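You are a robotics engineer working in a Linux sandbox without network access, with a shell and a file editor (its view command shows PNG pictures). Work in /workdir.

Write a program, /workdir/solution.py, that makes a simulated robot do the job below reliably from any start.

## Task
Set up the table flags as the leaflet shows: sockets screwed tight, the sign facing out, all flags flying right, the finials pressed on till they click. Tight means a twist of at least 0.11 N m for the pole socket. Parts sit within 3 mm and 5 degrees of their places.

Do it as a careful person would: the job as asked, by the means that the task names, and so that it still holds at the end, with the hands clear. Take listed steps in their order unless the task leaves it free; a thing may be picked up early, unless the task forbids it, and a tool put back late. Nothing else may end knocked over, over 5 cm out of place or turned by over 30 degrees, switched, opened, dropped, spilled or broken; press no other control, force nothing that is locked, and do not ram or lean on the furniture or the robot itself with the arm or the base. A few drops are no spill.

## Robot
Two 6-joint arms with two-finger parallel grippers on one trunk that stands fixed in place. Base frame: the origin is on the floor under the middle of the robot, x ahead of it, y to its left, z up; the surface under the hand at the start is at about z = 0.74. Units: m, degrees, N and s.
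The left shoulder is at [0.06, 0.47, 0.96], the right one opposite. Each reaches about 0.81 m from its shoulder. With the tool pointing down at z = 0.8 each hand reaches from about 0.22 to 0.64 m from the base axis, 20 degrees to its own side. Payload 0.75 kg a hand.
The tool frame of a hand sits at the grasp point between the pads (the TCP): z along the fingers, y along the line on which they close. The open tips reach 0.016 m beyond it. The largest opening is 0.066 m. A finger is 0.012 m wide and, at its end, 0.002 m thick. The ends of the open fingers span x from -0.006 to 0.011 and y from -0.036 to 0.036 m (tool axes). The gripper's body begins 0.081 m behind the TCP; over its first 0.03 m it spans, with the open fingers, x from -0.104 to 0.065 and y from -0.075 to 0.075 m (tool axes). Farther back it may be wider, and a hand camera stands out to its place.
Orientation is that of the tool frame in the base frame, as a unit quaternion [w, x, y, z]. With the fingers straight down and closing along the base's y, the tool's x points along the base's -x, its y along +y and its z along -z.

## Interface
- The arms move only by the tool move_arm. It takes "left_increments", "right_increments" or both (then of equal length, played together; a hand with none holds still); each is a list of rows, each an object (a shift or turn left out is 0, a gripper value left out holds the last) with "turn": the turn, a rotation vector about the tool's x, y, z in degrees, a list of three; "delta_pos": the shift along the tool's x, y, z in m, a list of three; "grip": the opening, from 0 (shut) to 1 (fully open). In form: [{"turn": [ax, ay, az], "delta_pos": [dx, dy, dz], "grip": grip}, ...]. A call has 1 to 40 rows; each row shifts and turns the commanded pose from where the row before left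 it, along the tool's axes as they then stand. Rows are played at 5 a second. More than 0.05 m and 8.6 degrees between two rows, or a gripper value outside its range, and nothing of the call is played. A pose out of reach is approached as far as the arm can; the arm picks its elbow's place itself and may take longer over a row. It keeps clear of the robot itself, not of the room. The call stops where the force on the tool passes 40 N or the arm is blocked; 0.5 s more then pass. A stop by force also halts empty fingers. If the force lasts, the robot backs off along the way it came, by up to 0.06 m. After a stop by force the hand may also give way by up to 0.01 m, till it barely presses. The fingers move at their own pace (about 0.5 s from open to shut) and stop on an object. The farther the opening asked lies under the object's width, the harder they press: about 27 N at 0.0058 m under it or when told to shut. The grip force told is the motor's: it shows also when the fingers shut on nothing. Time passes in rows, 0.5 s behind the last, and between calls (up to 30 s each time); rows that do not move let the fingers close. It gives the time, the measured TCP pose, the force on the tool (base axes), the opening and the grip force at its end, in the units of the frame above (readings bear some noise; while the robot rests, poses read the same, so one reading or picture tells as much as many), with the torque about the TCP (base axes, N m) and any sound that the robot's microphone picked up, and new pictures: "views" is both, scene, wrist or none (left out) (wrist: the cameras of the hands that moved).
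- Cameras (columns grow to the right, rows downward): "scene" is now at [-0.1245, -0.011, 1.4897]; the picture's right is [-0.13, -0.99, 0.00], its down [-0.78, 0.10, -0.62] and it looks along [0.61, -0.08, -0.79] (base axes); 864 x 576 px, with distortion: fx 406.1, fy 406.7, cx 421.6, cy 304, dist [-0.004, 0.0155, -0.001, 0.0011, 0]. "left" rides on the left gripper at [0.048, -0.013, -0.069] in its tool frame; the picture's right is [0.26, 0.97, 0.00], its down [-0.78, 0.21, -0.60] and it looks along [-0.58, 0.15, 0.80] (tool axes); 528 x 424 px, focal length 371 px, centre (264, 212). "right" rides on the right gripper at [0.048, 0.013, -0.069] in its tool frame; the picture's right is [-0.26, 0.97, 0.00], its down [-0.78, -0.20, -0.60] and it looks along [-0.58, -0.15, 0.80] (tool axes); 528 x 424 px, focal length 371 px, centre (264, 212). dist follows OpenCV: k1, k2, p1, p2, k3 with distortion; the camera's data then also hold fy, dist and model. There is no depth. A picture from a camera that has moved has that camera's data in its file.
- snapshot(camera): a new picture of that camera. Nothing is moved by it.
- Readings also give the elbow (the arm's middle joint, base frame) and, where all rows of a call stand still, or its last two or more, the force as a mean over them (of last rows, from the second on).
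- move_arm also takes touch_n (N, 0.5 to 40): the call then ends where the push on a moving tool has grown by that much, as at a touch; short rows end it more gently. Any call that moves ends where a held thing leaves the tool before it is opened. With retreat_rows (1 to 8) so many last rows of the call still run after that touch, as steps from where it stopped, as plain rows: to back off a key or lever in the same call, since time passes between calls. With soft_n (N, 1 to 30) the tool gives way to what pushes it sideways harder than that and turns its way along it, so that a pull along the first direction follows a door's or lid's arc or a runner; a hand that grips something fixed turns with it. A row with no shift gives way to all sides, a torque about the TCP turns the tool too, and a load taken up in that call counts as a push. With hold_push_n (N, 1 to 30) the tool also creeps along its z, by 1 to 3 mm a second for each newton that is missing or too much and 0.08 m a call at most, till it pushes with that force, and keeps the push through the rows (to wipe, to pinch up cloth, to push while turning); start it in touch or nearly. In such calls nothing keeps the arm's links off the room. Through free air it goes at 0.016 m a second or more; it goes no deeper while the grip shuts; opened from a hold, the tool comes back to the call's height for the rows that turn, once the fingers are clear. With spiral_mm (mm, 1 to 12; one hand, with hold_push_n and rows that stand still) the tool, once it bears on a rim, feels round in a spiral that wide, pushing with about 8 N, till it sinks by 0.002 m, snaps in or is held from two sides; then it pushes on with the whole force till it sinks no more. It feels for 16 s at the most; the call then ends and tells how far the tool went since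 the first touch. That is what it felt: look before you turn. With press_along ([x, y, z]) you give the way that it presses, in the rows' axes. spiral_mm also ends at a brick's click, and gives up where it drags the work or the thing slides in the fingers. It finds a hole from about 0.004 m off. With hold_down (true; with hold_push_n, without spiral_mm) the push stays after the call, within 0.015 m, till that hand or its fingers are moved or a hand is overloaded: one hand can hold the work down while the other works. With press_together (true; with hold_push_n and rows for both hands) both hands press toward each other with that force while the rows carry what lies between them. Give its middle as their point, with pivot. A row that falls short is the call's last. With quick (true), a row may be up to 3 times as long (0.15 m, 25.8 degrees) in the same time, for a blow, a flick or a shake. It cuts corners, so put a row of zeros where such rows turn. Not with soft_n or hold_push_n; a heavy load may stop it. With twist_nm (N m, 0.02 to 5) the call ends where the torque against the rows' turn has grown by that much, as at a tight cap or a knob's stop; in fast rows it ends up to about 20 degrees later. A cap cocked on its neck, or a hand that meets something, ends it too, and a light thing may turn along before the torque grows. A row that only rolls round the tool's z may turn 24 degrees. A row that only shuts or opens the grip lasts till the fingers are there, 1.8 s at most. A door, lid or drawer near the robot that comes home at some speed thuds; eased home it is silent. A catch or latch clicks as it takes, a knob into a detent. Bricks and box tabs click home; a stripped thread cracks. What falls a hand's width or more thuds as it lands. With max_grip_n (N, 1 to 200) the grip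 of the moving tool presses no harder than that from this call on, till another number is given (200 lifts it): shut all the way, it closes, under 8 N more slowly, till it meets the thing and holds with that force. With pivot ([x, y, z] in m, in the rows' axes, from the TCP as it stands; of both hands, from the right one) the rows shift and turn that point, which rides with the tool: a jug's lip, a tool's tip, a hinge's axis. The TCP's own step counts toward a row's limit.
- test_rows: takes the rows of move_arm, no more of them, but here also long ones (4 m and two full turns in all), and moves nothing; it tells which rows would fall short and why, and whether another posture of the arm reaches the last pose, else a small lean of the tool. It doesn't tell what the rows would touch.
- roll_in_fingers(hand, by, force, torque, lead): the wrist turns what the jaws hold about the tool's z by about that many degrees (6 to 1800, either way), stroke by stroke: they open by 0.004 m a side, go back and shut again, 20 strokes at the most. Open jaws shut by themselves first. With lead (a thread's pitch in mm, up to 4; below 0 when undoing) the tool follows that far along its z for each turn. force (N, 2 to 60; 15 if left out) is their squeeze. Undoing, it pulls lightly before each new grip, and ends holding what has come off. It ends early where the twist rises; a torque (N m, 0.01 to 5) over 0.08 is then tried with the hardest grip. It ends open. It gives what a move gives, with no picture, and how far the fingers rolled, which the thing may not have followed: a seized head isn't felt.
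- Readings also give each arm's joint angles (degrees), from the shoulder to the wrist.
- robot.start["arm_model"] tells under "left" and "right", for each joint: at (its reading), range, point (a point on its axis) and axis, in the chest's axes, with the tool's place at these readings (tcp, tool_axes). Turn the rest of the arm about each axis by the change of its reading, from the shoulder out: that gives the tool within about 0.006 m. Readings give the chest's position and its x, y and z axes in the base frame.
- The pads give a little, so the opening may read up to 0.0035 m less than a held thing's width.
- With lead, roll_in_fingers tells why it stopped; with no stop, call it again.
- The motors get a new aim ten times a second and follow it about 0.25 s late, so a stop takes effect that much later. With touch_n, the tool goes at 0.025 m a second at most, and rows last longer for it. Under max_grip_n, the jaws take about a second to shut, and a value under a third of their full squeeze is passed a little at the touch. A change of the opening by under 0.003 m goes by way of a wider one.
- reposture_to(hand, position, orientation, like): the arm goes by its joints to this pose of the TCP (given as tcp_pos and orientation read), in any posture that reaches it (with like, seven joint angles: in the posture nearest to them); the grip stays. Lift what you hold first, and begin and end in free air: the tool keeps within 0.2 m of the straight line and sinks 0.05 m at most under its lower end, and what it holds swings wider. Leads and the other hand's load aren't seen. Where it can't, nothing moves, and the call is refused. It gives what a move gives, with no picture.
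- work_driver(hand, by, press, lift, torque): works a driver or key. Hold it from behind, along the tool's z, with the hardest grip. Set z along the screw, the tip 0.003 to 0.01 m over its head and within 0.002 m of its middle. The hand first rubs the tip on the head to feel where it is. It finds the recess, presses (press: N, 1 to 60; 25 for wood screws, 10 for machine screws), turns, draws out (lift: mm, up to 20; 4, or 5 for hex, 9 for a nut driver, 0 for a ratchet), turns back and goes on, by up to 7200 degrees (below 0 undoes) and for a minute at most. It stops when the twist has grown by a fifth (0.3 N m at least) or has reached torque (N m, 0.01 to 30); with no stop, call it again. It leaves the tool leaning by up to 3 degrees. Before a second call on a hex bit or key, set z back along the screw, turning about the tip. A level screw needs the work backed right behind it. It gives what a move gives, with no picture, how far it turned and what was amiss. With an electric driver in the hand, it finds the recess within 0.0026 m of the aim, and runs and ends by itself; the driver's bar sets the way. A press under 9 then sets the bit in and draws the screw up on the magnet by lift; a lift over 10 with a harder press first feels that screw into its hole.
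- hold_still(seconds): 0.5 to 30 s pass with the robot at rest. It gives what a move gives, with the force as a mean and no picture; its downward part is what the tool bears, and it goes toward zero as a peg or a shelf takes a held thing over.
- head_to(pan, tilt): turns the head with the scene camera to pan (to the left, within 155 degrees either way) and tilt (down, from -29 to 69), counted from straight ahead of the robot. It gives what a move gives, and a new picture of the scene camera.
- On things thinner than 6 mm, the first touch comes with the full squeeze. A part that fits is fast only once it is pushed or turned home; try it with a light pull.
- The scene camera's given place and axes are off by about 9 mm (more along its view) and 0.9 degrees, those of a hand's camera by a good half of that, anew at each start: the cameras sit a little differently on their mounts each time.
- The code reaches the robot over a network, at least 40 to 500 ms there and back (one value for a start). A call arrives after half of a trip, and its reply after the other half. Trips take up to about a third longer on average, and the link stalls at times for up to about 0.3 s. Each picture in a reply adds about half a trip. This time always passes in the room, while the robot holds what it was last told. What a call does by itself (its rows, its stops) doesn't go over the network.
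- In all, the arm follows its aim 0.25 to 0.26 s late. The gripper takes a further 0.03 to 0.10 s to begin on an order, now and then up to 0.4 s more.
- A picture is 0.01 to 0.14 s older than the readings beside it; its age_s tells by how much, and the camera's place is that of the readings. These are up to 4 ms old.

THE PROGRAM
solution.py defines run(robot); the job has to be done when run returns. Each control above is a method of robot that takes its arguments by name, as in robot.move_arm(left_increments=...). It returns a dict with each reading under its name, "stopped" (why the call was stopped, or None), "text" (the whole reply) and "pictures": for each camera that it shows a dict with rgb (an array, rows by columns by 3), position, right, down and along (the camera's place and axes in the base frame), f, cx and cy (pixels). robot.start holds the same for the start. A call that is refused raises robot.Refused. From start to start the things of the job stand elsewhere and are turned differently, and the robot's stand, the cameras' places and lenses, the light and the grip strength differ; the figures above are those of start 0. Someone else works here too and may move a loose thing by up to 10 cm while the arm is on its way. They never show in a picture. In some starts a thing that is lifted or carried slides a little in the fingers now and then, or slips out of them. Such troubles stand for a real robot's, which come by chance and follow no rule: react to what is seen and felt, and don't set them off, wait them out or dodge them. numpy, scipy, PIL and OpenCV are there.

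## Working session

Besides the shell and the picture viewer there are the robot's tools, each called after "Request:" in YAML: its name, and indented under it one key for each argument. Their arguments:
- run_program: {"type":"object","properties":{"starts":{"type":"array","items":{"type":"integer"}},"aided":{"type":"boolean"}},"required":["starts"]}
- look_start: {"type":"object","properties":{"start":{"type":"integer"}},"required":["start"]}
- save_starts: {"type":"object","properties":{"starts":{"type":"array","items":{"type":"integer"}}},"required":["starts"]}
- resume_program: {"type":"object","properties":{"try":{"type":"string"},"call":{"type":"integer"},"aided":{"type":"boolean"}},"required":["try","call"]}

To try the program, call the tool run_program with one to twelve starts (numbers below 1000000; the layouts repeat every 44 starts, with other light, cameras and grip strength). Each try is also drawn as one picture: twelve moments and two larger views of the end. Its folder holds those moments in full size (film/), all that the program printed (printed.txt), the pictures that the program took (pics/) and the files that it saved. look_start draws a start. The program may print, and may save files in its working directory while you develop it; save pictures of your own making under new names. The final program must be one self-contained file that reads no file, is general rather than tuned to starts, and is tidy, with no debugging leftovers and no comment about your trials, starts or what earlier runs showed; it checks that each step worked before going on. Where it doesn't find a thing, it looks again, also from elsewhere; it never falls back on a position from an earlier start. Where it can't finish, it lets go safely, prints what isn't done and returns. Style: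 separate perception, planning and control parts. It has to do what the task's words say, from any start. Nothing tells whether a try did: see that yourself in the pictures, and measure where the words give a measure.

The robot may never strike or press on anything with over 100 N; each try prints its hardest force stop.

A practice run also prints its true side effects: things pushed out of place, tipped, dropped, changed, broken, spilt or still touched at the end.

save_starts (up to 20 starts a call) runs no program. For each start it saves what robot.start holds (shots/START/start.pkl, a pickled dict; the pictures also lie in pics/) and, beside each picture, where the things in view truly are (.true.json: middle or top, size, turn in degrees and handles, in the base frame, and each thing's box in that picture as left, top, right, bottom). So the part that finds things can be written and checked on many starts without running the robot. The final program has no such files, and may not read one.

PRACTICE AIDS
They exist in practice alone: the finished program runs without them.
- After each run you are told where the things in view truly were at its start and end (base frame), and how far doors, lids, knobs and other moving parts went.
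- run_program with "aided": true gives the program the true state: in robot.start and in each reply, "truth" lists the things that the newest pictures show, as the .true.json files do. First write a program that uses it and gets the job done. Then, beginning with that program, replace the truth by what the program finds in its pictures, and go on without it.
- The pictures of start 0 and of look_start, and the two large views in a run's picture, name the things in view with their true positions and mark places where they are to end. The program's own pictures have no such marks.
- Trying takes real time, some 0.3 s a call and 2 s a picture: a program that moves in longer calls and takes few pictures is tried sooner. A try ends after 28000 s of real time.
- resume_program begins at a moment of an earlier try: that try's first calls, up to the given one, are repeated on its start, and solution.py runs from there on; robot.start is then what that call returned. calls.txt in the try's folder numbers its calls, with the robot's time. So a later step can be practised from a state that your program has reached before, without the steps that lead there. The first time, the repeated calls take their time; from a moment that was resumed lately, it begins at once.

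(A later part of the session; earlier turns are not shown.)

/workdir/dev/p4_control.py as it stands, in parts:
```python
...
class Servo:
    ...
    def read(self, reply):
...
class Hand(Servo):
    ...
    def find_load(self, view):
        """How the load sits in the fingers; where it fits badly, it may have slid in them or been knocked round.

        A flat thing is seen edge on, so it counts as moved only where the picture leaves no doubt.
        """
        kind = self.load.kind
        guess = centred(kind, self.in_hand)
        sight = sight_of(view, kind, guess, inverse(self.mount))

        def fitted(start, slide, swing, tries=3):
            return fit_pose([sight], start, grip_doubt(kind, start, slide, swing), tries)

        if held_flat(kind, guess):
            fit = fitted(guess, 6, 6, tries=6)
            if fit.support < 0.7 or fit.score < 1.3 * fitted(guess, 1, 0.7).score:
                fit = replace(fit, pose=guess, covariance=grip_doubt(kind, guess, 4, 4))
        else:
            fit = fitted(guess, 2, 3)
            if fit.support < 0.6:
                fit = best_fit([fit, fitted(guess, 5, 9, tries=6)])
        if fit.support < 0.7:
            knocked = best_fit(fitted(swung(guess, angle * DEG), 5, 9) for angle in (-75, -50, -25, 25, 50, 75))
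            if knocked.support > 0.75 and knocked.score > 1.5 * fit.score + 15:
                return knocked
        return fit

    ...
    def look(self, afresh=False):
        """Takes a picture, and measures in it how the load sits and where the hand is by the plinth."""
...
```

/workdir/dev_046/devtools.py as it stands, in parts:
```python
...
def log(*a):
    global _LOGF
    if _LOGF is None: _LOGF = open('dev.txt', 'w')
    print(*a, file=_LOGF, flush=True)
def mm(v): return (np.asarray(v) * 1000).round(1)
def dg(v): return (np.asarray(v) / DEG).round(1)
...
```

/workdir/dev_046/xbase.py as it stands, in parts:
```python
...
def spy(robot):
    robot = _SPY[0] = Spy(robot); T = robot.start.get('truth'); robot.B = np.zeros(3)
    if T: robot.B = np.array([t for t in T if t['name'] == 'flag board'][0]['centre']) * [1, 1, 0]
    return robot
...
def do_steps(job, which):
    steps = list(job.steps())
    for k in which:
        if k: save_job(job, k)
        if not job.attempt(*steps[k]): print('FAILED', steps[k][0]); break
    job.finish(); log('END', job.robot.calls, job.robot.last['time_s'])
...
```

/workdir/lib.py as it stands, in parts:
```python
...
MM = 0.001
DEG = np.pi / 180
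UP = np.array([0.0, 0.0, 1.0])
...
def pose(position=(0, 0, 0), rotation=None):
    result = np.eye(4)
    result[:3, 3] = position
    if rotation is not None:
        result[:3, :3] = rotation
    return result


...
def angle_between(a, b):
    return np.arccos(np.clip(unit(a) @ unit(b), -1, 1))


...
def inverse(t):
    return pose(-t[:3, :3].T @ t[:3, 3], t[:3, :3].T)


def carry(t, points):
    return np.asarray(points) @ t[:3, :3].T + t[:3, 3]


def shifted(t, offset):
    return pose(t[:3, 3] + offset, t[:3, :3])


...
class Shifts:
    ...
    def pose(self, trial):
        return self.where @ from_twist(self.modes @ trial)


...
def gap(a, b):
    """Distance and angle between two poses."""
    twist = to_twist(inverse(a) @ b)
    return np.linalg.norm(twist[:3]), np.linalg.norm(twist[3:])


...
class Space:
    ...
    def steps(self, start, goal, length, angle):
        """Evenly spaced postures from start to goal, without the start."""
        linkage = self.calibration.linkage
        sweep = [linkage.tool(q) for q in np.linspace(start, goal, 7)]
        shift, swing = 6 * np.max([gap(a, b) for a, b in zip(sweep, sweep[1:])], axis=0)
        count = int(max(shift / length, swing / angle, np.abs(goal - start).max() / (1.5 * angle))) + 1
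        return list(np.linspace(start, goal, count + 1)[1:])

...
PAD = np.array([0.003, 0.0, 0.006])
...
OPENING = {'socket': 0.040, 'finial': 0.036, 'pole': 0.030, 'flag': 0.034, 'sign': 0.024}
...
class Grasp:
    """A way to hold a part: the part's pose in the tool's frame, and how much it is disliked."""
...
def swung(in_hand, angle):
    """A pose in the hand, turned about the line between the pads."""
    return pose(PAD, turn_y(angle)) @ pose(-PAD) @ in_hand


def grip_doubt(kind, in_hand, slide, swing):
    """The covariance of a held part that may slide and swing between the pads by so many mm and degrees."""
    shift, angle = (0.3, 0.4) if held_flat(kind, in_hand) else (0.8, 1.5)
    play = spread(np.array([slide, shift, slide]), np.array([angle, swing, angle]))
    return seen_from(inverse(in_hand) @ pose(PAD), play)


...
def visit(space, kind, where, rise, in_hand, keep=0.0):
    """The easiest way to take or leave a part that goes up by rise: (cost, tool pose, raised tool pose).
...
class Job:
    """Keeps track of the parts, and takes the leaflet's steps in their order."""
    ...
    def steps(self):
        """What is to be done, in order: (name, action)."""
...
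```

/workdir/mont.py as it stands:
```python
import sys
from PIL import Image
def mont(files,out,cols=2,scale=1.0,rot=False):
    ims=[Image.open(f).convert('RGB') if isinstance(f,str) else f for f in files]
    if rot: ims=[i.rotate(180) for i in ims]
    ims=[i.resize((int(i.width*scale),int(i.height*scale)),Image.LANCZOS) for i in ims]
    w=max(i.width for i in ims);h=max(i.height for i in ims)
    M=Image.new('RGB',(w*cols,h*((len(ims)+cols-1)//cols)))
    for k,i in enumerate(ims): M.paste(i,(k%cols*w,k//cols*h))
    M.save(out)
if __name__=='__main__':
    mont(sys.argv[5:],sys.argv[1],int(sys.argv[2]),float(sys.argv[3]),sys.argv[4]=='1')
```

```bash
cd /workdir; python3 - <<'E'
def sub(path,a,b):
    s=open(path).read(); assert s.count(a)==1,(path,a,s.count(a)); open(path,'w').write(s.replace(a,b))
sub('dev/p4_control.py','''            if fit.support < 0.7 or fit.score < 1.3 * fitted(guess, 1, 0.7).score:
                fit = replace(fit, pose=guess, covariance=grip_doubt(kind, guess, 4, 4))
''','''            moved = fit.support > 0.7 and fit.score > 1.3 * fitted(guess, 1, 0.7).score
            fit = replace(fit, pose=fit.pose if moved else guess, covariance=grip_doubt(kind, guess, 4, 4))
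''')
E
cat > dev/x17.py <<'E'
RECORD = True
_take = take
DISTURB = {}
def take(hand, part, hold, giver=None):
    if giver or part.kind not in DISTURB: return _take(hand, part, hold, giver)
    slide, angles = DISTURB.pop(part.kind)
    space = hand.space(OPENING[part.kind], ignore=[part, hand.other])
    for angle in angles:
        real = swung(hold.in_hand, angle * DEG) @ pose(np.array(slide) * MM)
        cost = visit(space, part.kind, part.pose, part.rise, real)[0]
        if cost < 4: break
    else:
        log('NO DISTURBANCE'); return _take(hand, part, hold, giver)
    _take(hand, part, Grasp(real, 0))
    log('DISTURBED', part.kind, slide, angle, 'real pad', mm(carry(inverse(hand.in_hand), PAD)))
    real = hand.in_hand; believed = hand.held @ inverse(real) @ real @ inverse(hold.in_hand)
    try: hand.slide(shifted(hand.tool, 0.04 * UP)); hand.slide(shifted(believed, 0.045 * UP))
    except Lost: raise
    except Setback as e: log('could not turn', e)
    hand.in_hand = hold.in_hand
    hand.look()
    log('AFTER', part.kind, 'err', mm(gap(real, hand.in_hand)[0]), dg(angle_between(real[:3, 2], hand.in_hand[:3, 2])))
def run(robot):
    job = Job(spy(robot)); rng = np.random.default_rng(int(abs(robot.start['left_tcp_pos'][0]) * 1e4)); s = lambda: rng.choice([-1, 1])
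    a, b, c = s(), s(), s()
    DISTURB.update(socket=([0, 0, -7], [10 * a, -10 * a, 0]), sign=([0, 4 * s(), -6], [8 * b, -8 * b]), pole=([0, 0, -9], [35 * c, -35 * c, 20 * c, -20 * c]),
                   flag=([0, 4, -5], [55, 40, -25, 25, -12, 12]), finial=([0, 0, -1], [35 * a, -35 * a, 20, -20]))
    do_steps(job, [0, 5, 6, 7, 10, 13, 16])
E
./build.sh dev/xbase.py dev/x17.py; python3 - <<'E'
import sys; sys.path.insert(0,'/workdir')
import lib
print([ (k,n) for k,(n,_) in enumerate(lib.Job(None).steps())])
E
```

```text
[(0, 'finding the board'), (1, 'putting the right socket on'), (2, 'screwing the right socket tight'), (3, 'putting the middle socket on'), (4, 'screwing the middle socket tight'), (5, 'putting the left socket on'), (6, 'screwing the left socket tight'), (7, 'putting the sign in'), (8, 'putting the right pole in'), (9, 'putting the middle pole in'), (10, 'putting the left pole in'), (11, 'putting the right flag on'), (12, 'putting the middle flag on'), (13, 'putting the left flag on'), (14, 'pressing the right finial on'), (15, 'pressing the middle finial on'), (16, 'pressing the left finial on'), (17, 'setting the flags to fly right')]
```

Request:
run_program:
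  starts: [5,1,3,8,10,0,43,14]
  aided: true

```text
start 5: the program ran to its end; ended at 997 s after 525 calls; force stops 0; side effects: none; picture: runs/047_start5/film.png
truly, at the start (base frame, m): flag pole middle [0.588, 0.08, 0.839], turned -90.0 degrees; teal flag middle [0.438, -0.467, 0.784], turned -90.0 degrees; flag pole middle [0.588, 0.142, 0.839], turned -90.0 degrees; orange flag middle [0.588, -0.467, 0.784], turned -90.0 degrees; flag pole middle [0.588, 0.204, 0.839], turned -90.0 degrees; purple flag middle [0.513, -0.467, 0.784], turned -90.0 degrees; welcome sign middle [0.403, -0.23, 0.766], turned -90.0 degrees; pole socket middle [0.462, 0.026, 0.77], turned 10.0 degrees; ball finial middle [0.338, 0.118, 0.763], turned 35.0 degrees; pole socket middle [0.483, 0.142, 0.77], turned -90.0 degrees; ball finial middle [0.333, 0.173, 0.763], turned -149.0 degrees; pole socket middle [0.509, 0.238, 0.77], turned 175.0 degrees; ball finial middle [0.423, 0.205, 0.763], turned 104.0 degrees; flag board middle [0.488, -0.15, 0.759], turned -90.0 degrees; flag plinth middle [0.548, -0.15, 0.765], turned -90.0 degrees
truly, at the end (base frame, m): flag pole middle [0.562, -0.028, 0.876], turned -98.0 degrees; teal flag middle [0.566, -0.082, 0.916], turned -86.0 degrees; flag pole middle [0.588, 0.142, 0.839], turned -90.0 degrees; orange flag middle [0.588, -0.467, 0.784], turned -90.0 degrees; flag pole middle [0.588, 0.204, 0.839], turned -90.0 degrees; purple flag middle [0.513, -0.467, 0.784], turned -90.0 degrees; welcome sign middle [0.517, -0.152, 0.788], turned -90.0 degrees; pole socket middle [0.561, -0.026, 0.792], turned -6.0 degrees; ball finial middle [0.563, -0.031, 0.973], turned 35.0 degrees; pole socket middle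 [0.483, 0.142, 0.77], turned -90.0 degrees; ball finial middle [0.333, 0.173, 0.763], turned -149.0 degrees; pole socket middle [0.509, 0.238, 0.77], turned 175.0 degrees; ball finial middle [0.423, 0.205, 0.763], turned 104.0 degrees

start 1: the program ran to its end; ended at 1569 s after 1210 calls; force stops 0; side effects: none; picture: runs/047_start1/film.png
truly, at the start (base frame, m): flag pole middle [0.538, 0.23, 0.839], turned -90.0 degrees; teal flag middle [0.388, -0.317, 0.784], turned -90.0 degrees; flag pole middle [0.538, 0.292, 0.839], turned -90.0 degrees; orange flag middle [0.538, -0.318, 0.784], turned -90.0 degrees; flag pole middle [0.538, 0.354, 0.839], turned -90.0 degrees; purple flag middle [0.463, -0.317, 0.784], turned -90.0 degrees; welcome sign middle [0.353, -0.08, 0.766], turned -90.0 degrees; pole socket middle [0.418, 0.176, 0.77], turned 7.0 degrees; ball finial middle [0.32, 0.239, 0.763], turned -143.0 degrees; pole socket middle [0.483, 0.319, 0.77], turned 34.0 degrees; ball finial middle [0.384, 0.272, 0.763], turned 57.0 degrees; pole socket middle [0.456, 0.404, 0.77], turned -12.0 degrees; ball finial middle [0.444, 0.456, 0.754], turned 150.0 degrees; flag board middle [0.438, 0.0, 0.759], turned -90.0 degrees; flag plinth middle [0.498, 0.0, 0.765], turned -90.0 degrees
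truly, at the end (base frame, m): flag pole middle [0.511, 0.123, 0.876], turned 143.0 degrees; teal flag middle [0.501, 0.07, 0.915], turned -101.0 degrees; flag pole middle [0.538, 0.292, 0.839], turned -90.0 degrees; orange flag middle [0.538, -0.318, 0.784], turned -90.0 degrees; flag pole middle [0.538, 0.354, 0.839], turned -90.0 degrees; purple flag middle [0.463, -0.318, 0.784], turned -90.0 degrees; welcome sign middle [0.467, -0.001, 0.788], turned -90.0 degrees; pole socket middle [0.511, 0.125, 0.792], turned 83.0 degrees; ball finial middle [0.323, -0.208, 0.757], turned -154.0 degrees; pole socket middle [0.483, 0.319, 0.77], turned 34.0 degrees; ball finial middle [0.384, 0.272, 0.763], turned 57.0 degrees; pole socket middle [0.456, 0.404, 0.77], turned -12.0 degrees; ball finial middle [0.444, 0.456, 0.754], turned 150.0 degrees
putting the left pole in: the fingers missed the pole
pressing the left finial on: the left arm cannot follow a straight way
pressing the left finial on: the finial does not go onto the mast
pressing the left finial on: the finial does not go onto the mast
pressing the left finial on: the finial does not go onto the mast
pressing the left finial on: the finial does not go onto the mast
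FAILED pressing the left finial on

start 3: the program ran to its end; ended at 800 s after 419 calls; force stops 0; side effects: none; picture: runs/047_start3/film.png
truly, at the start (base frame, m): flag pole middle [0.538, 0.28, 0.839], turned -90.0 degrees; teal flag middle [0.388, -0.267, 0.784], turned -90.0 degrees; flag pole middle [0.538, 0.342, 0.839], turned -90.0 degrees; orange flag middle [0.538, -0.268, 0.784], turned -90.0 degrees; flag pole middle [0.538, 0.404, 0.839], turned -90.0 degrees; purple flag middle [0.463, -0.267, 0.784], turned -90.0 degrees; welcome sign middle [0.353, -0.03, 0.766], turned -90.0 degrees; pole socket middle [0.449, 0.248, 0.77], turned 138.0 degrees; ball finial middle [0.258, 0.251, 0.754], turned -144.0 degrees; pole socket middle [0.436, 0.377, 0.77], turned -56.0 degrees; ball finial middle [0.315, 0.396, 0.763], turned 81.0 degrees; pole socket middle [0.376, 0.428, 0.77], turned 134.0 degrees; ball finial middle [0.285, 0.44, 0.763], turned 33.0 degrees; flag board middle [0.438, 0.05, 0.759], turned -90.0 degrees; flag plinth middle [0.498, 0.05, 0.765], turned -90.0 degrees; flag leaflet middle [0.748, 0.148, 0.873], turned -86.0 degrees
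truly, at the end (base frame, m): flag pole middle [0.512, 0.173, 0.876], turned -69.0 degrees; teal flag middle [0.51, 0.12, 0.916], turned -92.0 degrees; flag pole middle [0.538, 0.342, 0.839], turned -90.0 degrees; orange flag middle [0.538, -0.268, 0.784], turned -90.0 degrees; flag pole middle [0.539, 0.404, 0.839], turned -90.0 degrees; purple flag middle [0.463, -0.268, 0.784], turned -90.0 degrees; welcome sign middle [0.468, 0.049, 0.788], turned -90.0 degrees; pole socket middle [0.512, 0.175, 0.792], turned 123.0 degrees; ball finial middle [0.512, 0.171, 0.973], turned -14.0 degrees; pole socket middle [0.436, 0.377, 0.77], turned -56.0 degrees; ball finial middle [0.316, 0.396, 0.763], turned 81.0 degrees; pole socket middle [0.377, 0.428, 0.77], turned 134.0 degrees; ball finial middle [0.286, 0.44, 0.763], turned 33.0 degrees; white lead middle [0.544, -0.54, 0.743]
putting the left pole in: the fingers missed the pole

start 8: the program ran to its end; ended at 514 s after 332 calls; force stops 0; side effects: none; picture: runs/047_start8/film.png
truly, at the start (base frame, m): flag pole middle [0.638, 0.18, 0.839], turned -90.0 degrees; teal flag middle [0.488, -0.367, 0.784], turned -90.0 degrees; flag pole middle [0.638, 0.242, 0.839], turned -90.0 degrees; orange flag middle [0.638, -0.368, 0.784], turned -90.0 degrees; flag pole middle [0.638, 0.304, 0.839], turned -90.0 degrees; purple flag middle [0.563, -0.368, 0.784], turned -90.0 degrees; welcome sign middle [0.453, -0.13, 0.766], turned -90.0 degrees; pole socket middle [0.572, 0.159, 0.77], turned 84.0 degrees; ball finial middle [0.404, 0.183, 0.763], turned 113.0 degrees; pole socket middle [0.512, 0.234, 0.77], turned -36.0 degrees; ball finial middle [0.414, 0.267, 0.763], turned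 -156.0 degrees; pole socket middle [0.563, 0.285, 0.77], turned -105.0 degrees; ball finial middle [0.485, 0.373, 0.751], turned 17.0 degrees; flag board middle [0.538, -0.05, 0.759], turned -90.0 degrees; flag plinth middle [0.598, -0.05, 0.765], turned -90.0 degrees
truly, at the end (base frame, m): flag pole middle [0.638, 0.18, 0.839], turned -90.0 degrees; teal flag middle [0.488, -0.368, 0.784], turned -90.0 degrees; flag pole middle [0.638, 0.242, 0.839], turned -90.0 degrees; orange flag middle [0.638, -0.368, 0.784], turned -90.0 degrees; flag pole middle [0.638, 0.304, 0.839], turned -90.0 degrees; purple flag middle [0.563, -0.368, 0.784], turned -90.0 degrees; welcome sign middle [0.419, -0.203, 0.766], turned -90.0 degrees; pole socket middle [0.611, 0.074, 0.792], turned 50.0 degrees; ball finial middle [0.404, 0.183, 0.763], turned 113.0 degrees; pole socket middle [0.512, 0.234, 0.77], turned -36.0 degrees; ball finial middle [0.414, 0.267, 0.763], turned -156.0 degrees; pole socket middle [0.563, 0.285, 0.77], turned -105.0 degrees; ball finial middle [0.485, 0.373, 0.751], turned 17.0 degrees
putting the sign in: neither hand can bring the sign to its place
putting the sign in: neither hand can bring the sign to its place
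putting the sign in: neither hand can bring the sign to its place
putting the sign in: neither hand can bring the sign to its place
putting the sign in: neither hand can bring the sign to its place
FAILED putting the sign in

start 10: the program ran to its end; ended at 748 s after 455 calls; force stops 1, the hardest at 49 N; side effects: none; picture: runs/047_start10/film.png
truly, at the start (base frame, m): flag pole middle [0.438, 0.23, 0.839], turned -90.0 degrees; teal flag middle [0.288, -0.317, 0.784], turned -90.0 degrees; flag pole middle [0.438, 0.292, 0.839], turned -90.0 degrees; orange flag middle [0.438, -0.317, 0.784], turned -90.0 degrees; flag pole middle [0.438, 0.354, 0.839], turned -90.0 degrees; purple flag middle [0.363, -0.317, 0.784], turned -90.0 degrees; welcome sign middle [0.253, -0.08, 0.766], turned -90.0 degrees; pole socket middle [0.309, 0.194, 0.77], turned 95.0 degrees; ball finial middle [0.225, 0.253, 0.763], turned 40.0 degrees; pole socket middle [0.39, 0.323, 0.77], turned 72.0 degrees; ball finial middle [0.217, 0.309, 0.763], turned 5.0 degrees; pole socket middle [0.379, 0.398, 0.77], turned 121.0 degrees; ball finial middle [0.289, 0.346, 0.763], turned -107.0 degrees; flag board middle [0.338, 0.0, 0.759], turned -90.0 degrees; flag plinth middle [0.398, 0.0, 0.765], turned -90.0 degrees; flag leaflet middle [0.659, -0.048, 0.873], turned -101.0 degrees
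truly, at the end (base frame, m): flag pole middle [0.413, 0.123, 0.876], turned 130.0 degrees; teal flag middle [0.406, 0.07, 0.916], turned -98.0 degrees; flag pole middle [0.438, 0.292, 0.839], turned -90.0 degrees; orange flag middle [0.438, -0.318, 0.784], turned -90.0 degrees; flag pole middle [0.438, 0.354, 0.839], turned -90.0 degrees; purple flag middle [0.363, -0.318, 0.784], turned -90.0 degrees; welcome sign middle [0.368, 0.001, 0.788], turned -90.0 degrees; pole socket middle [0.412, 0.125, 0.792], turned 95.0 degrees; ball finial middle [0.413, 0.121, 0.973], turned 39.0 degrees; pole socket middle [0.39, 0.323, 0.77], turned 72.0 degrees; ball finial middle [0.217, 0.309, 0.763], turned 5.0 degrees; pole socket middle [0.379, 0.398, 0.77], turned 121.0 degrees; ball finial middle [0.289, 0.346, 0.763], turned -107.0 degrees; white lead middle [0.444, -0.59, 0.743]; white plug middle [0.535, -0.554, 0.747], turned -90.0 degrees
putting the left pole in: the left arm was stopped: stopped in row 1 (left hand): the force on the tool passed its limit at 49 N (the readings are from after the stop); the commanded pose is now the measured one

start 0: the program ran to its end; ended at 906 s after 637 calls; force stops 0; side effects: none; picture: runs/047_start0/film.png
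truly, at the start (base frame, m): flag pole middle [0.538, 0.08, 0.839], turned -90.0 degrees; teal flag middle [0.388, -0.467, 0.784], turned -90.0 degrees; flag pole middle [0.538, 0.142, 0.839], turned -90.0 degrees; orange flag middle [0.538, -0.468, 0.784], turned -90.0 degrees; flag pole middle [0.538, 0.204, 0.839], turned -90.0 degrees; purple flag middle [0.463, -0.467, 0.784], turned -90.0 degrees; welcome sign middle [0.353, -0.23, 0.766], turned -90.0 degrees; pole socket middle [0.427, 0.06, 0.77], turned 111.0 degrees; ball finial middle [0.362, 0.061, 0.763], turned -112.0 degrees; pole socket middle [0.424, 0.126, 0.77], turned 178.0 degrees; ball finial middle [0.289, 0.105, 0.763], turned 13.0 degrees; pole socket middle [0.412, 0.21, 0.77], turned -109.0 degrees; ball finial middle [0.355, 0.237, 0.763], turned -111.0 degrees; flag board middle [0.438, -0.15, 0.759], turned -90.0 degrees; flag plinth middle [0.498, -0.15, 0.765], turned -90.0 degrees
truly, at the end (base frame, m): flag pole middle [0.508, -0.028, 0.876], turned -119.0 degrees; teal flag middle [0.508, -0.081, 0.916], turned -90.0 degrees; flag pole middle [0.538, 0.142, 0.839], turned -90.0 degrees; orange flag middle [0.538, -0.468, 0.784], turned -90.0 degrees; flag pole middle [0.538, 0.204, 0.839], turned -90.0 degrees; purple flag middle [0.463, -0.468, 0.784], turned -90.0 degrees; welcome sign middle [0.466, -0.152, 0.788], turned -89.0 degrees; pole socket middle [0.509, -0.026, 0.792], turned 38.0 degrees; ball finial middle [0.508, -0.03, 0.973], turned -81.0 degrees; pole socket middle [0.424, 0.126, 0.77], turned 178.0 degrees; ball finial middle [0.289, 0.105, 0.763], turned 13.0 degrees; pole socket middle [0.412, 0.21, 0.77], turned -109.0 degrees; ball finial middle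 [0.355, 0.237, 0.763], turned -111.0 degrees; flag board middle [0.438, -0.15, 0.759], turned -90.0 degrees; flag plinth middle [0.496, -0.151, 0.765], turned -89.0 degrees
putting the left socket on: the socket does not go onto the stud
putting the left pole in: the fingers missed the pole

start 43: the program ran to its end; ended at 586 s after 374 calls; force stops 0; side effects: flag pole0 is still touched; picture: runs/047_start43/film.png
truly, at the start (base frame, m): flag pole middle [0.588, 0.13, 0.839], turned -90.0 degrees; teal flag middle [0.438, -0.417, 0.784], turned -90.0 degrees; flag pole middle [0.588, 0.192, 0.839], turned -90.0 degrees; orange flag middle [0.588, -0.418, 0.784], turned -90.0 degrees; flag pole middle [0.588, 0.254, 0.839], turned -90.0 degrees; purple flag middle [0.513, -0.418, 0.784], turned -90.0 degrees; welcome sign middle [0.403, -0.18, 0.766], turned -90.0 degrees; pole socket middle [0.527, 0.15, 0.77], turned -91.0 degrees; ball finial middle [0.444, 0.17, 0.763], turned 127.0 degrees; pole socket middle [0.483, 0.192, 0.77], turned -90.0 degrees; ball finial middle [0.315, 0.22, 0.751], turned -39.0 degrees; pole socket middle [0.485, 0.291, 0.77], turned -149.0 degrees; ball finial middle [0.467, 0.399, 0.754], turned 68.0 degrees; flag board middle [0.488, -0.1, 0.759], turned -90.0 degrees; flag plinth middle [0.548, -0.1, 0.765], turned -90.0 degrees
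truly, at the end (base frame, m): flag pole middle [0.606, 0.129, 0.923], turned -99.0 degrees; teal flag middle [0.438, -0.418, 0.784], turned -90.0 degrees; flag pole middle [0.588, 0.192, 0.839], turned -90.0 degrees; orange flag middle [0.588, -0.418, 0.784], turned -90.0 degrees; flag pole middle [0.588, 0.254, 0.839], turned -90.0 degrees; purple flag middle [0.513, -0.418, 0.784], turned -90.0 degrees; welcome sign middle [0.518, -0.101, 0.788], turned -90.0 degrees; pole socket middle [0.562, 0.025, 0.792], turned -98.0 degrees; ball finial middle [0.444, 0.17, 0.763], turned 127.0 degrees; pole socket middle [0.483, 0.192, 0.77], turned -90.0 degrees; ball finial middle [0.315, 0.22, 0.751], turned -39.0 degrees; pole socket middle [0.485, 0.291, 0.77], turned -149.0 degrees; ball finial middle [0.467, 0.399, 0.754], turned 68.0 degrees; flag plinth middle [0.548, -0.1, 0.765], turned -90.0 degrees; flag board middle [0.488, -0.1, 0.759], turned -90.0 degrees; flag leaflet middle [0.787, -0.133, 0.873], turned -95.0 degrees
putting the left pole in: neither hand can bring the pole to its place
putting the left pole in: neither hand can bring the pole to its place
putting the left pole in: neither hand can bring the pole to its place
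putting the left pole in: neither hand can bring the pole to its place
putting the left pole in: neither hand can bring the pole to its place
FAILED putting the left pole in

start 14: the program ran to its end; ended at 773 s after 462 calls; force stops 0; side effects: none; picture: runs/047_start14/film.png
truly, at the start (base frame, m): flag pole middle [0.588, 0.23, 0.839], turned -90.0 degrees; teal flag middle [0.438, -0.317, 0.784], turned -90.0 degrees; flag pole middle [0.588, 0.292, 0.839], turned -90.0 degrees; orange flag middle [0.588, -0.317, 0.784], turned -90.0 degrees; flag pole middle [0.588, 0.354, 0.839], turned -90.0 degrees; purple flag middle [0.513, -0.317, 0.784], turned -90.0 degrees; welcome sign middle [0.403, -0.08, 0.766], turned -90.0 degrees; pole socket middle [0.536, 0.233, 0.77], turned -148.0 degrees; ball finial middle [0.421, 0.27, 0.763], turned -90.0 degrees; pole socket middle [0.554, 0.301, 0.77], turned -178.0 degrees; ball finial middle [0.357, 0.306, 0.763], turned -103.0 degrees; pole socket middle [0.541, 0.391, 0.77], turned 48.0 degrees; ball finial middle [0.367, 0.369, 0.763], turned -75.0 degrees; flag board middle [0.488, 0.0, 0.759], turned -90.0 degrees; flag plinth middle [0.548, 0.0, 0.765], turned -90.0 degrees
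truly, at the end (base frame, m): flag pole middle [0.561, 0.123, 0.876], turned -104.0 degrees; teal flag middle [0.558, 0.069, 0.916], turned -93.0 degrees; flag pole middle [0.588, 0.292, 0.839], turned -90.0 degrees; orange flag middle [0.588, -0.317, 0.784], turned -90.0 degrees; flag pole middle [0.588, 0.354, 0.839], turned -90.0 degrees; purple flag middle [0.513, -0.317, 0.784], turned -90.0 degrees; welcome sign middle [0.518, 0.0, 0.788], turned -90.0 degrees; pole socket middle [0.562, 0.125, 0.792], turned 106.0 degrees; ball finial middle [0.458, 0.178, 0.763], turned -106.0 degrees; pole socket middle [0.554, 0.301, 0.77], turned -178.0 degrees; ball finial middle [0.56, 0.12, 0.973], turned -172.0 degrees; pole socket middle [0.541, 0.391, 0.77], turned 48.0 degrees; ball finial middle [0.367, 0.369, 0.763], turned -75.0 degrees
putting the left pole in: the fingers missed the pole
```

```bash
cd /workdir; for s in 5 1 3 8 10 0 43 14; do echo "== $s"; grep -E "DISTURB|AFTER|could not|SETBACK|^plan|opening" runs/047_start$s/dev.txt | grep -v "^stroke" | sed -E 's/ +/ /g' | cut -c1-100 | tr '\n' ';' | cut -c1-1500; echo; done
```

```text
== 5
plan socket 0.6 right False; opening 18.1 32.7;DISTURBED socket [0, 0, -7] -10 real pad [ 0.1 -0. 34.2];AFTER socket err 0.3 0.6;plan socket 2.6 right [-45. 144.1 749. ];plan socket 0.6 right False; opening 18.6 33.4;plan socket 0.0 right False;plan sign 0.8 right False; opening 3.1 33.3;DISTURBED sign [0, np.int64(4), -6] 8 real pad [-0. -4.1 30. ];AFTER sign err 3.1 1.7;plan sign 0.0 right False;plan pole 0.3 left False; opening 6.7 33.2;DISTURBED pole [0, 0, -9] 35 real pad [ 0.5 0. 60.3];AFTER pole err 1.7 1.7;plan pole 0.0 left False;plan flag 3.6 right [-190.6 84.1 860. ]; opening 0.3 33.1;DISTURBED flag [0, 4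, -5] 55 real pad [ 0. -83.3 62.8];AFTER flag err 1.2 1.6;plan flag 3.0 right [-190.6 84.1 860. ]; opening 12.8 32.8;plan flag 0.0 left False;plan finial 0.3 right False; opening 15.1 32.7;DISTURBED finial [0, 0, -1] 20 real pad [ 0.1 0.1 20.1];could not turn the right arm cannot follow a straight way;AFTER finial err 4.9 16.2;plan finial 0.0 right False;

== 1
plan socket 0.0 left False; opening 17.8 29.4;DISTURBED socket [0, 0, -7] -10 real pad [-0.4 0.6 36.4];AFTER socket err 0.7 0.4;plan socket 0.0 left False;plan sign 1.3 right False; opening 3.2 30.4;DISTURBED sign [0, np.int64(4), -6] -8 real pad [ 0. -23.4 29.1];AFTER sign err 1.3 0.6;plan sign 0.0 right False;plan pole 0.5 left False; opening 11.8 30.4;SETBACK the fingers missed the pole;plan pole 0.7 left False; opening 6.4 30.2;plan pole 0.0 left False;plan flag 3.0 right [-135. -59.5 860. ]; opening 0.3 30.0;DISTURBED flag [0, 4, -5] 55 real pad [ 0. -84. 62.9];AFTER flag err 8.6 3.1;plan flag 2.6 right [-135. -59.5 860. ]; opening 12.7 30.0;plan flag 0.0 left False;plan finial 0.4 left False; opening 15.1 29.8;DISTURBED finial [0, 0, -1] -35 real pad [-0.2 0.3 20.2];AFTER finial err 12.3 35.5;plan finial 0.0 left False;SETBACK the left arm cannot follow a straight way;plan finial 0.0 left False;SETBACK the finial does not go onto the mast;plan finial 0.0 left False;SETBACK the finial does not go onto the mast;plan finial 0.0 left False;SETBACK the finial does not go onto the mast;plan finial 0.0 left False;SETBACK the finial does not go onto the mast;

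== 3
plan socket 0.0 left False; opening 18.1 29.0;DISTURBED socket [0, 0, -7] 10 real pad [ 0.2 -0.1 35.5];AFTER socket err 1.3 1.3;plan socket 0.0 left False;plan sign 0.9 left False; opening 2.8 29.3;DISTURBED sign [0, np.int64(-4), -6] 8 real pad [ 0. 4.3 28.7];AFTER sign err 5.1 7.8;plan sign 0.0 left False;plan pole 0.5 left False; opening 12.3 28.8;SETBACK the fingers missed the pole;plan pole 0.7 left False; opening 6.3 29.1;plan pole 0.0 left False;plan flag 3.0 right [-149.5 -118.2 860. ]; opening 0.7 28.7;DISTURBED flag [0, 4, -5] 55 real pad [ 0. -83.6 62.7];AFTER flag err 0.3 1.1;plan flag 2.7 right [-149.5 -118.2 860. ]; opening 13.2 29.0;plan flag 0.0 left False;plan finial 1.0 left False; opening 15.5 29.5;DISTURBED finial [0, 0, -1] 35 real pad [ 0.6 0.3 21.4];AFTER finial err 0.9 3.2;plan finial 0.0 left False;

== 8
plan socket 0.5 left False; opening 18.3 24.7;DISTURBED socket [0, 0, -7] -10 real pad [-0.1 0.1 35.8];AFTER socket err 0.3 0.2;plan socket 2.5 left [-125. 1.4 749. ];plan socket 0.5 left False; opening 18.4 25.1;plan socket 0.0 left False;plan sign 2.3 right False; opening 2.9 24.6;DISTURBED sign [0, np.int64(-4), -6] -8 real pad [ -0. -15.9 30.5];AFTER sign err 3.3 1.2;SETBACK neither hand can bring the sign to its place;SETBACK neither hand can bring the sign to its place;SETBACK neither hand can bring the sign to its place;SETBACK neither hand can bring the sign to its place;SETBACK neither hand can bring the sign to its place;

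== 10
plan socket 0.0 left False; opening 18.0 33.1;DISTURBED socket [0, 0, -7] 10 real pad [-0.7 0.9 35.2];AFTER socket err 1.4 1.9;plan socket 0.0 left False;plan sign 0.6 right False; opening 2.7 33.0;DISTURBED sign [0, np.int64(-4), -6] 8 real pad [ 0. 4.1 29.1];AFTER sign err 9.1 7.8;plan sign 0.0 right False;plan pole 0.6 left False;SETBACK the left arm was stopped: stopped in row 1 (left hand): the force on the tool passed its lim;plan pole 1.2 left False; opening 6.7 33.2;plan pole 0.0 left False;plan flag 3.3 right [-52.8 -61.6 860. ]; opening 0.5 33.0;DISTURBED flag [0, 4, -5] 55 real pad [ -0. -84. 62.];AFTER flag err 0.4 1.3;plan flag 2.7 right [-52.8 -61.6 860. ]; opening 12.9 33.2;plan flag 0.0 left False;plan finial 0.7 left False; opening 15.2 33.0;DISTURBED finial [0, 0, -1] -35 real pad [-0.9 1. 21.1];AFTER finial err 12.9 37.5;plan finial 0.0 left False;

== 0
plan socket 0.4 right False; opening 18.2 26.6;DISTURBED socket [0, 0, -7] 10 real pad [ 0.4 1.2 37.5];could not turn the right arm cannot follow a straight way;AFTER socket err 0.1 0.4;plan socket 0.0 right False;SETBACK the socket does not go onto the stud;plan socket 0.0 right False;plan sign 0.8 right False; opening 3.1 27.4;DISTURBED sign [0, np.int64(4), -6] -8 real pad [ 0. -3.5 30.7];AFTER sign err 9.7 8.0;plan sign 0.0 right False;plan pole 0.3 left False; opening 12.6 27.3;SETBACK the fingers missed the pole;plan pole 1.0 left False; opening 6.7 27.3;plan pole 0.0 left False;plan flag 2.9 right False; opening 12.8 26.9;DISTURBED flag [0, 4, -5] -25 real pad [ 0.6 -1.7 65.9];AFTER flag err 7.5 6.5;plan flag 3.0 right [-133.4 88.5 860. ]; opening 12.7 27.4;plan flag 0.0 left False;plan finial 0.2 right False; opening 15.3 27.2;DISTURBED finial [0, 0, -1] 20 real pad [ 0.5 -0. 19.8];AFTER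 finial err 5.4 17.3;plan finial 0.0 right False;

== 43
plan socket 0.6 left False; opening 18.0 28.6;DISTURBED socket [0, 0, -7] -10 real pad [ 0. -0.3 35.4];AFTER socket err 0.3 0.2;plan socket 2.5 left [-45. 91.4 749. ];plan socket 0.5 left False; opening 17.9 29.2;plan socket 0.0 left False;plan sign 1.1 right False; opening 3.1 29.3;DISTURBED sign [0, np.int64(-4), -6] 8 real pad [-0. 4.8 30.1];AFTER sign err 7.6 2.0;plan sign 0.0 right False;plan pole 0.3 left False; opening 6.6 28.9;DISTURBED pole [0, 0, -9] 35 real pad [ 0.3 -0.1 60.3];AFTER pole err 33.5 32.9;SETBACK neither hand can bring the pole to its place;SETBACK neither hand can bring the pole to its place;SETBACK neither hand can bring the pole to its place;SETBACK neither hand can bring the pole to its place;SETBACK neither hand can bring the pole to its place;

== 14
plan socket 0.5 left False; opening 18.2 30.7;DISTURBED socket [0, 0, -7] -10 real pad [ 0.1 0.6 35.1];AFTER socket err 0.2 0.3;plan socket 0.0 left False;plan sign 1.9 right False; opening 3.1 30.8;DISTURBED sign [0, np.int64(-4), -6] 8 real pad [ -0. -16.1 29.4];AFTER sign err 0.6 0.4;plan sign 0.0 right False;plan pole 0.4 left False; opening 12.2 30.7;SETBACK the fingers missed the pole;plan pole 0.6 left False; opening 6.6 30.9;plan pole 0.0 left False;plan flag 3.1 right [-194. -57. 860.]; opening 0.5 30.5;DISTURBED flag [0, 4, -5] 55 real pad [ -0. -83.8 63.9];AFTER flag err 0.6 1.5;plan flag 2.6 right [-194. -57. 860.]; opening 13.0 30.8;plan flag 0.0 left False;plan finial 0.5 left False; opening 15.4 31.3;DISTURBED finial [0, 0, -1] -35 real pad [ 0.7 -0.1 20.7];AFTER finial err 0.8 0.4;plan finial 2.3 left [-125. 53. 749.];plan finial 0.3 left False; opening 15.3 31.6;plan finial 0.0 left False;
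```

```bash
cd /workdir; grep -B4 -A3 "AFTER pole" runs/047_start43/dev.txt | cut -c1-200; ls runs/047_start43/dbg | tail -14 | tr '\n' ' '; grep -B3 -A1 "AFTER finial" runs/047_start1/dev.txt | cut -c1-200;  grep -B3 -A14 "AFTER sign" runs/047_start0/dev.txt | cut -c1-200
```

```text
    opening 6.6 28.9
l look 51 c371 sup 0.00/0 inn [-0.   0.1  0. ] 0.0 held 0.86/94 pad [ 0.3 -0.1 60.3] c [100.  228.6 891.1] tilt 0.4 T [100 229 891] -90 0
DISTURBED pole [0, 0, -9] 35 real pad [ 0.3 -0.1 60.3]
l look 52 c374 sup 0.00/0 inn [ 0.2 -0.5 -0.3] 0.5 held 0.60/91 pad [-0.5 -0.2 52.3] c [103.2 225.5 935.8] tilt 5.6 T [118 229 923] -99 35
AFTER pole err 33.5 32.9
SETBACK neither hand can bring the pole to its place
STEP putting the left pole in 374 585.4
SETBACK neither hand can bring the pole to its place
039_sign.jpg 040_.jpg 041_sign.jpg 042_.jpg 043_sign.jpg 044_.jpg 045_sign.jpg 046_.jpg 047_.jpg 048_scene.jpg 049_.jpg 050_.jpg 051_pole.jpg 052_pole.jpg l look 81 c362 sup 0.70/46 inn [ 0.  -0.2 -0.5] 0.1 held 0.96/62 pad [-0.2  0.3 20.2] c [-117.7  239.8  818.1] tilt 0.4 T [-118  239  818] -143 0
DISTURBED finial [0, 0, -1] -35 real pad [-0.2  0.3 20.2]
l look 82 c365 sup 0.91/60 inn [-0.4 -0.7 -0.7] 0.5 held 0.44/81 pad [-0.6  0.  20.5] c [-117.5  239.4  863.6] tilt 0.6 T [-113  241  866] -100 35
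AFTER finial err 12.3 35.5
plan finial 0.0 left False
r look 68 c326 sup 0.98/91 inn [-0.5 -0.2 -1.3] 0.1 held 0.99/111 pad [ 0.  -3.5 30.7] c [-85.5 -77.5 820.1] tilt 1.1 T [-85 -80 821] -90 1
DISTURBED sign [0, np.int64(4), -6] -8 real pad [ 0.  -3.5 30.7]
r look 69 c329 sup 0.98/145 inn [-0.6  0.1 -0.1] 0.4 held 0.93/124 pad [ 0.  0. 24.] c [-85.9 -77.  864.9] tilt 1.1 T [-86 -74 859] -90 8
AFTER sign err 9.7 8.0
plan sign 0.0 right False
r look 70 c332 sup 0.81/202 inn [-0.6  0.1 -0.1] 0.3 held 0.99/107 pad [ 0.  0. 24.] c [ 29.7   0.3 808.3] tilt 0.2 T [ 28   4 799] -90 6
r look 71 c335 sup 0.82/203 inn [-0.4 -0.2  0. ] 0.1 held 0.99/106 pad [ 0.  0. 24.] c [ 29.9   0.7 808.2] tilt 0.1 T [ 29   4 799] -90 6
    aim step [-0.2 -0.2  0. ] [ 0.  -0.   0.1] miss [-0.1  0.4 13.3] [-0.2  0.  -0.4] sd [0.4 2.4 2.4]
l look 72 c336 sup 0.79/460 inn [-0.7  3.   3. ] 0.6
    find sign 0.51/179 moved [ -6.9   2.6 -11.2] c [ 23.    3.1 797. ] tilt 0.4 T [ 29   4 799] -90 6
    aim step [ 0.2 -1.1 14.9] [ 0.2  0.  -0. ] miss [-0.3  1.5 -1.6] [-0.4 -0.  -0.4] sd [0.4 0.6 0.3]
r look 73 c339 sup 0.86/207 inn [ 0.2  0.3 -0.1] 0.1 held 0.99/111 pad [ 0.  0. 24.] c [ 29.7   1.6 815.9] tilt 4.2 T [ 29   6 807] -89 10
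    aim step [ 0.   0.1 -0.9] [-0.  0. -0.] miss [-0.2  3.8  6.9] [ 4.  -0.1  0.2] sd [0.4 1.1 1. ]
l look 74 c340 sup 0.82/466 inn [0.7 0.5 0.6] 0.2
    find sign 0.26/165 moved [0.9 3.3 0.6] c [ 30.6   5.8 802.5] tilt 4.0 T [ 29   6 808] -89 10
r look 75 c344 sup 0.86/208 inn [-0.1  0.   0.2] 0.1 held 0.99/110 pad [ 0.  0. 24.] c [ 31.1   3.3 812.3] tilt 4.7 T [ 30   7 804] -89 9
    aim step [-0.1  0.2 -2.4] [-0.   0.1 -0. ] miss [1.2 5.3 6. ] [ 4.4 -0.4  0.1] sd [0.4 1.7 1.7]
l look 76 c345 sup 0.80/462 inn [0.7 0.4 0.4] 0.0
```

```bash
cd /workdir; python3 mont.py v/a.png 2 0.8 0 runs/047_start43/dbg/051_pole.jpg runs/047_start43/dbg/052_pole.jpg runs/047_start0/dbg/069_sign.jpg runs/047_start1/dbg/082_finial.jpg;  grep -A60 "AFTER sign" runs/047_start0/dev.txt | grep -E "probe|seated|find sign|SETBACK" | cut -c1-140
```

```text
    find sign 0.51/179 moved [ -6.9   2.6 -11.2] c [ 23.    3.1 797. ] tilt 0.4 T [ 29   4 799] -90 6
    find sign 0.26/165 moved [0.9 3.3 0.6] c [ 30.6   5.8 802.5] tilt 4.0 T [ 29   6 808] -89 10
    find sign 0.96/158 moved [1.7 4.7 1.7] c [ 33.2   7.5 802.6] tilt 8.5 T [ 30   7 804] -89 9
    probe -0.4 [  1.5 -49.6   0.9] (array([58., -1.]), -89.0)
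    find sign 0.94/136 moved [ 0.5  2.  -2.8] c [ 29.8   3.2 796.3] tilt 4.2 T [ 28   2 797] -89 4
    probe -1.1 [ -0.9 -55.3  -2.5] (array([58., -1.]), -89.0)
    find sign 0.97/86 moved [ 0.2  0.3 -3. ] c [ 28.8  -0.4 788.4] tilt 0.5 T [ 28  -2 788] -89 0
    find sign 0.99/96 moved [ 0.4 -1.2 -1.6] c [ 30.4  -1.3 787.4] tilt 0.2 T [ 28  -2 788] -89 0
  seated sign [ 0.4 -1.2 -0.6] [0.2 0.1 0.3]
SETBACK the fingers missed the pole
```

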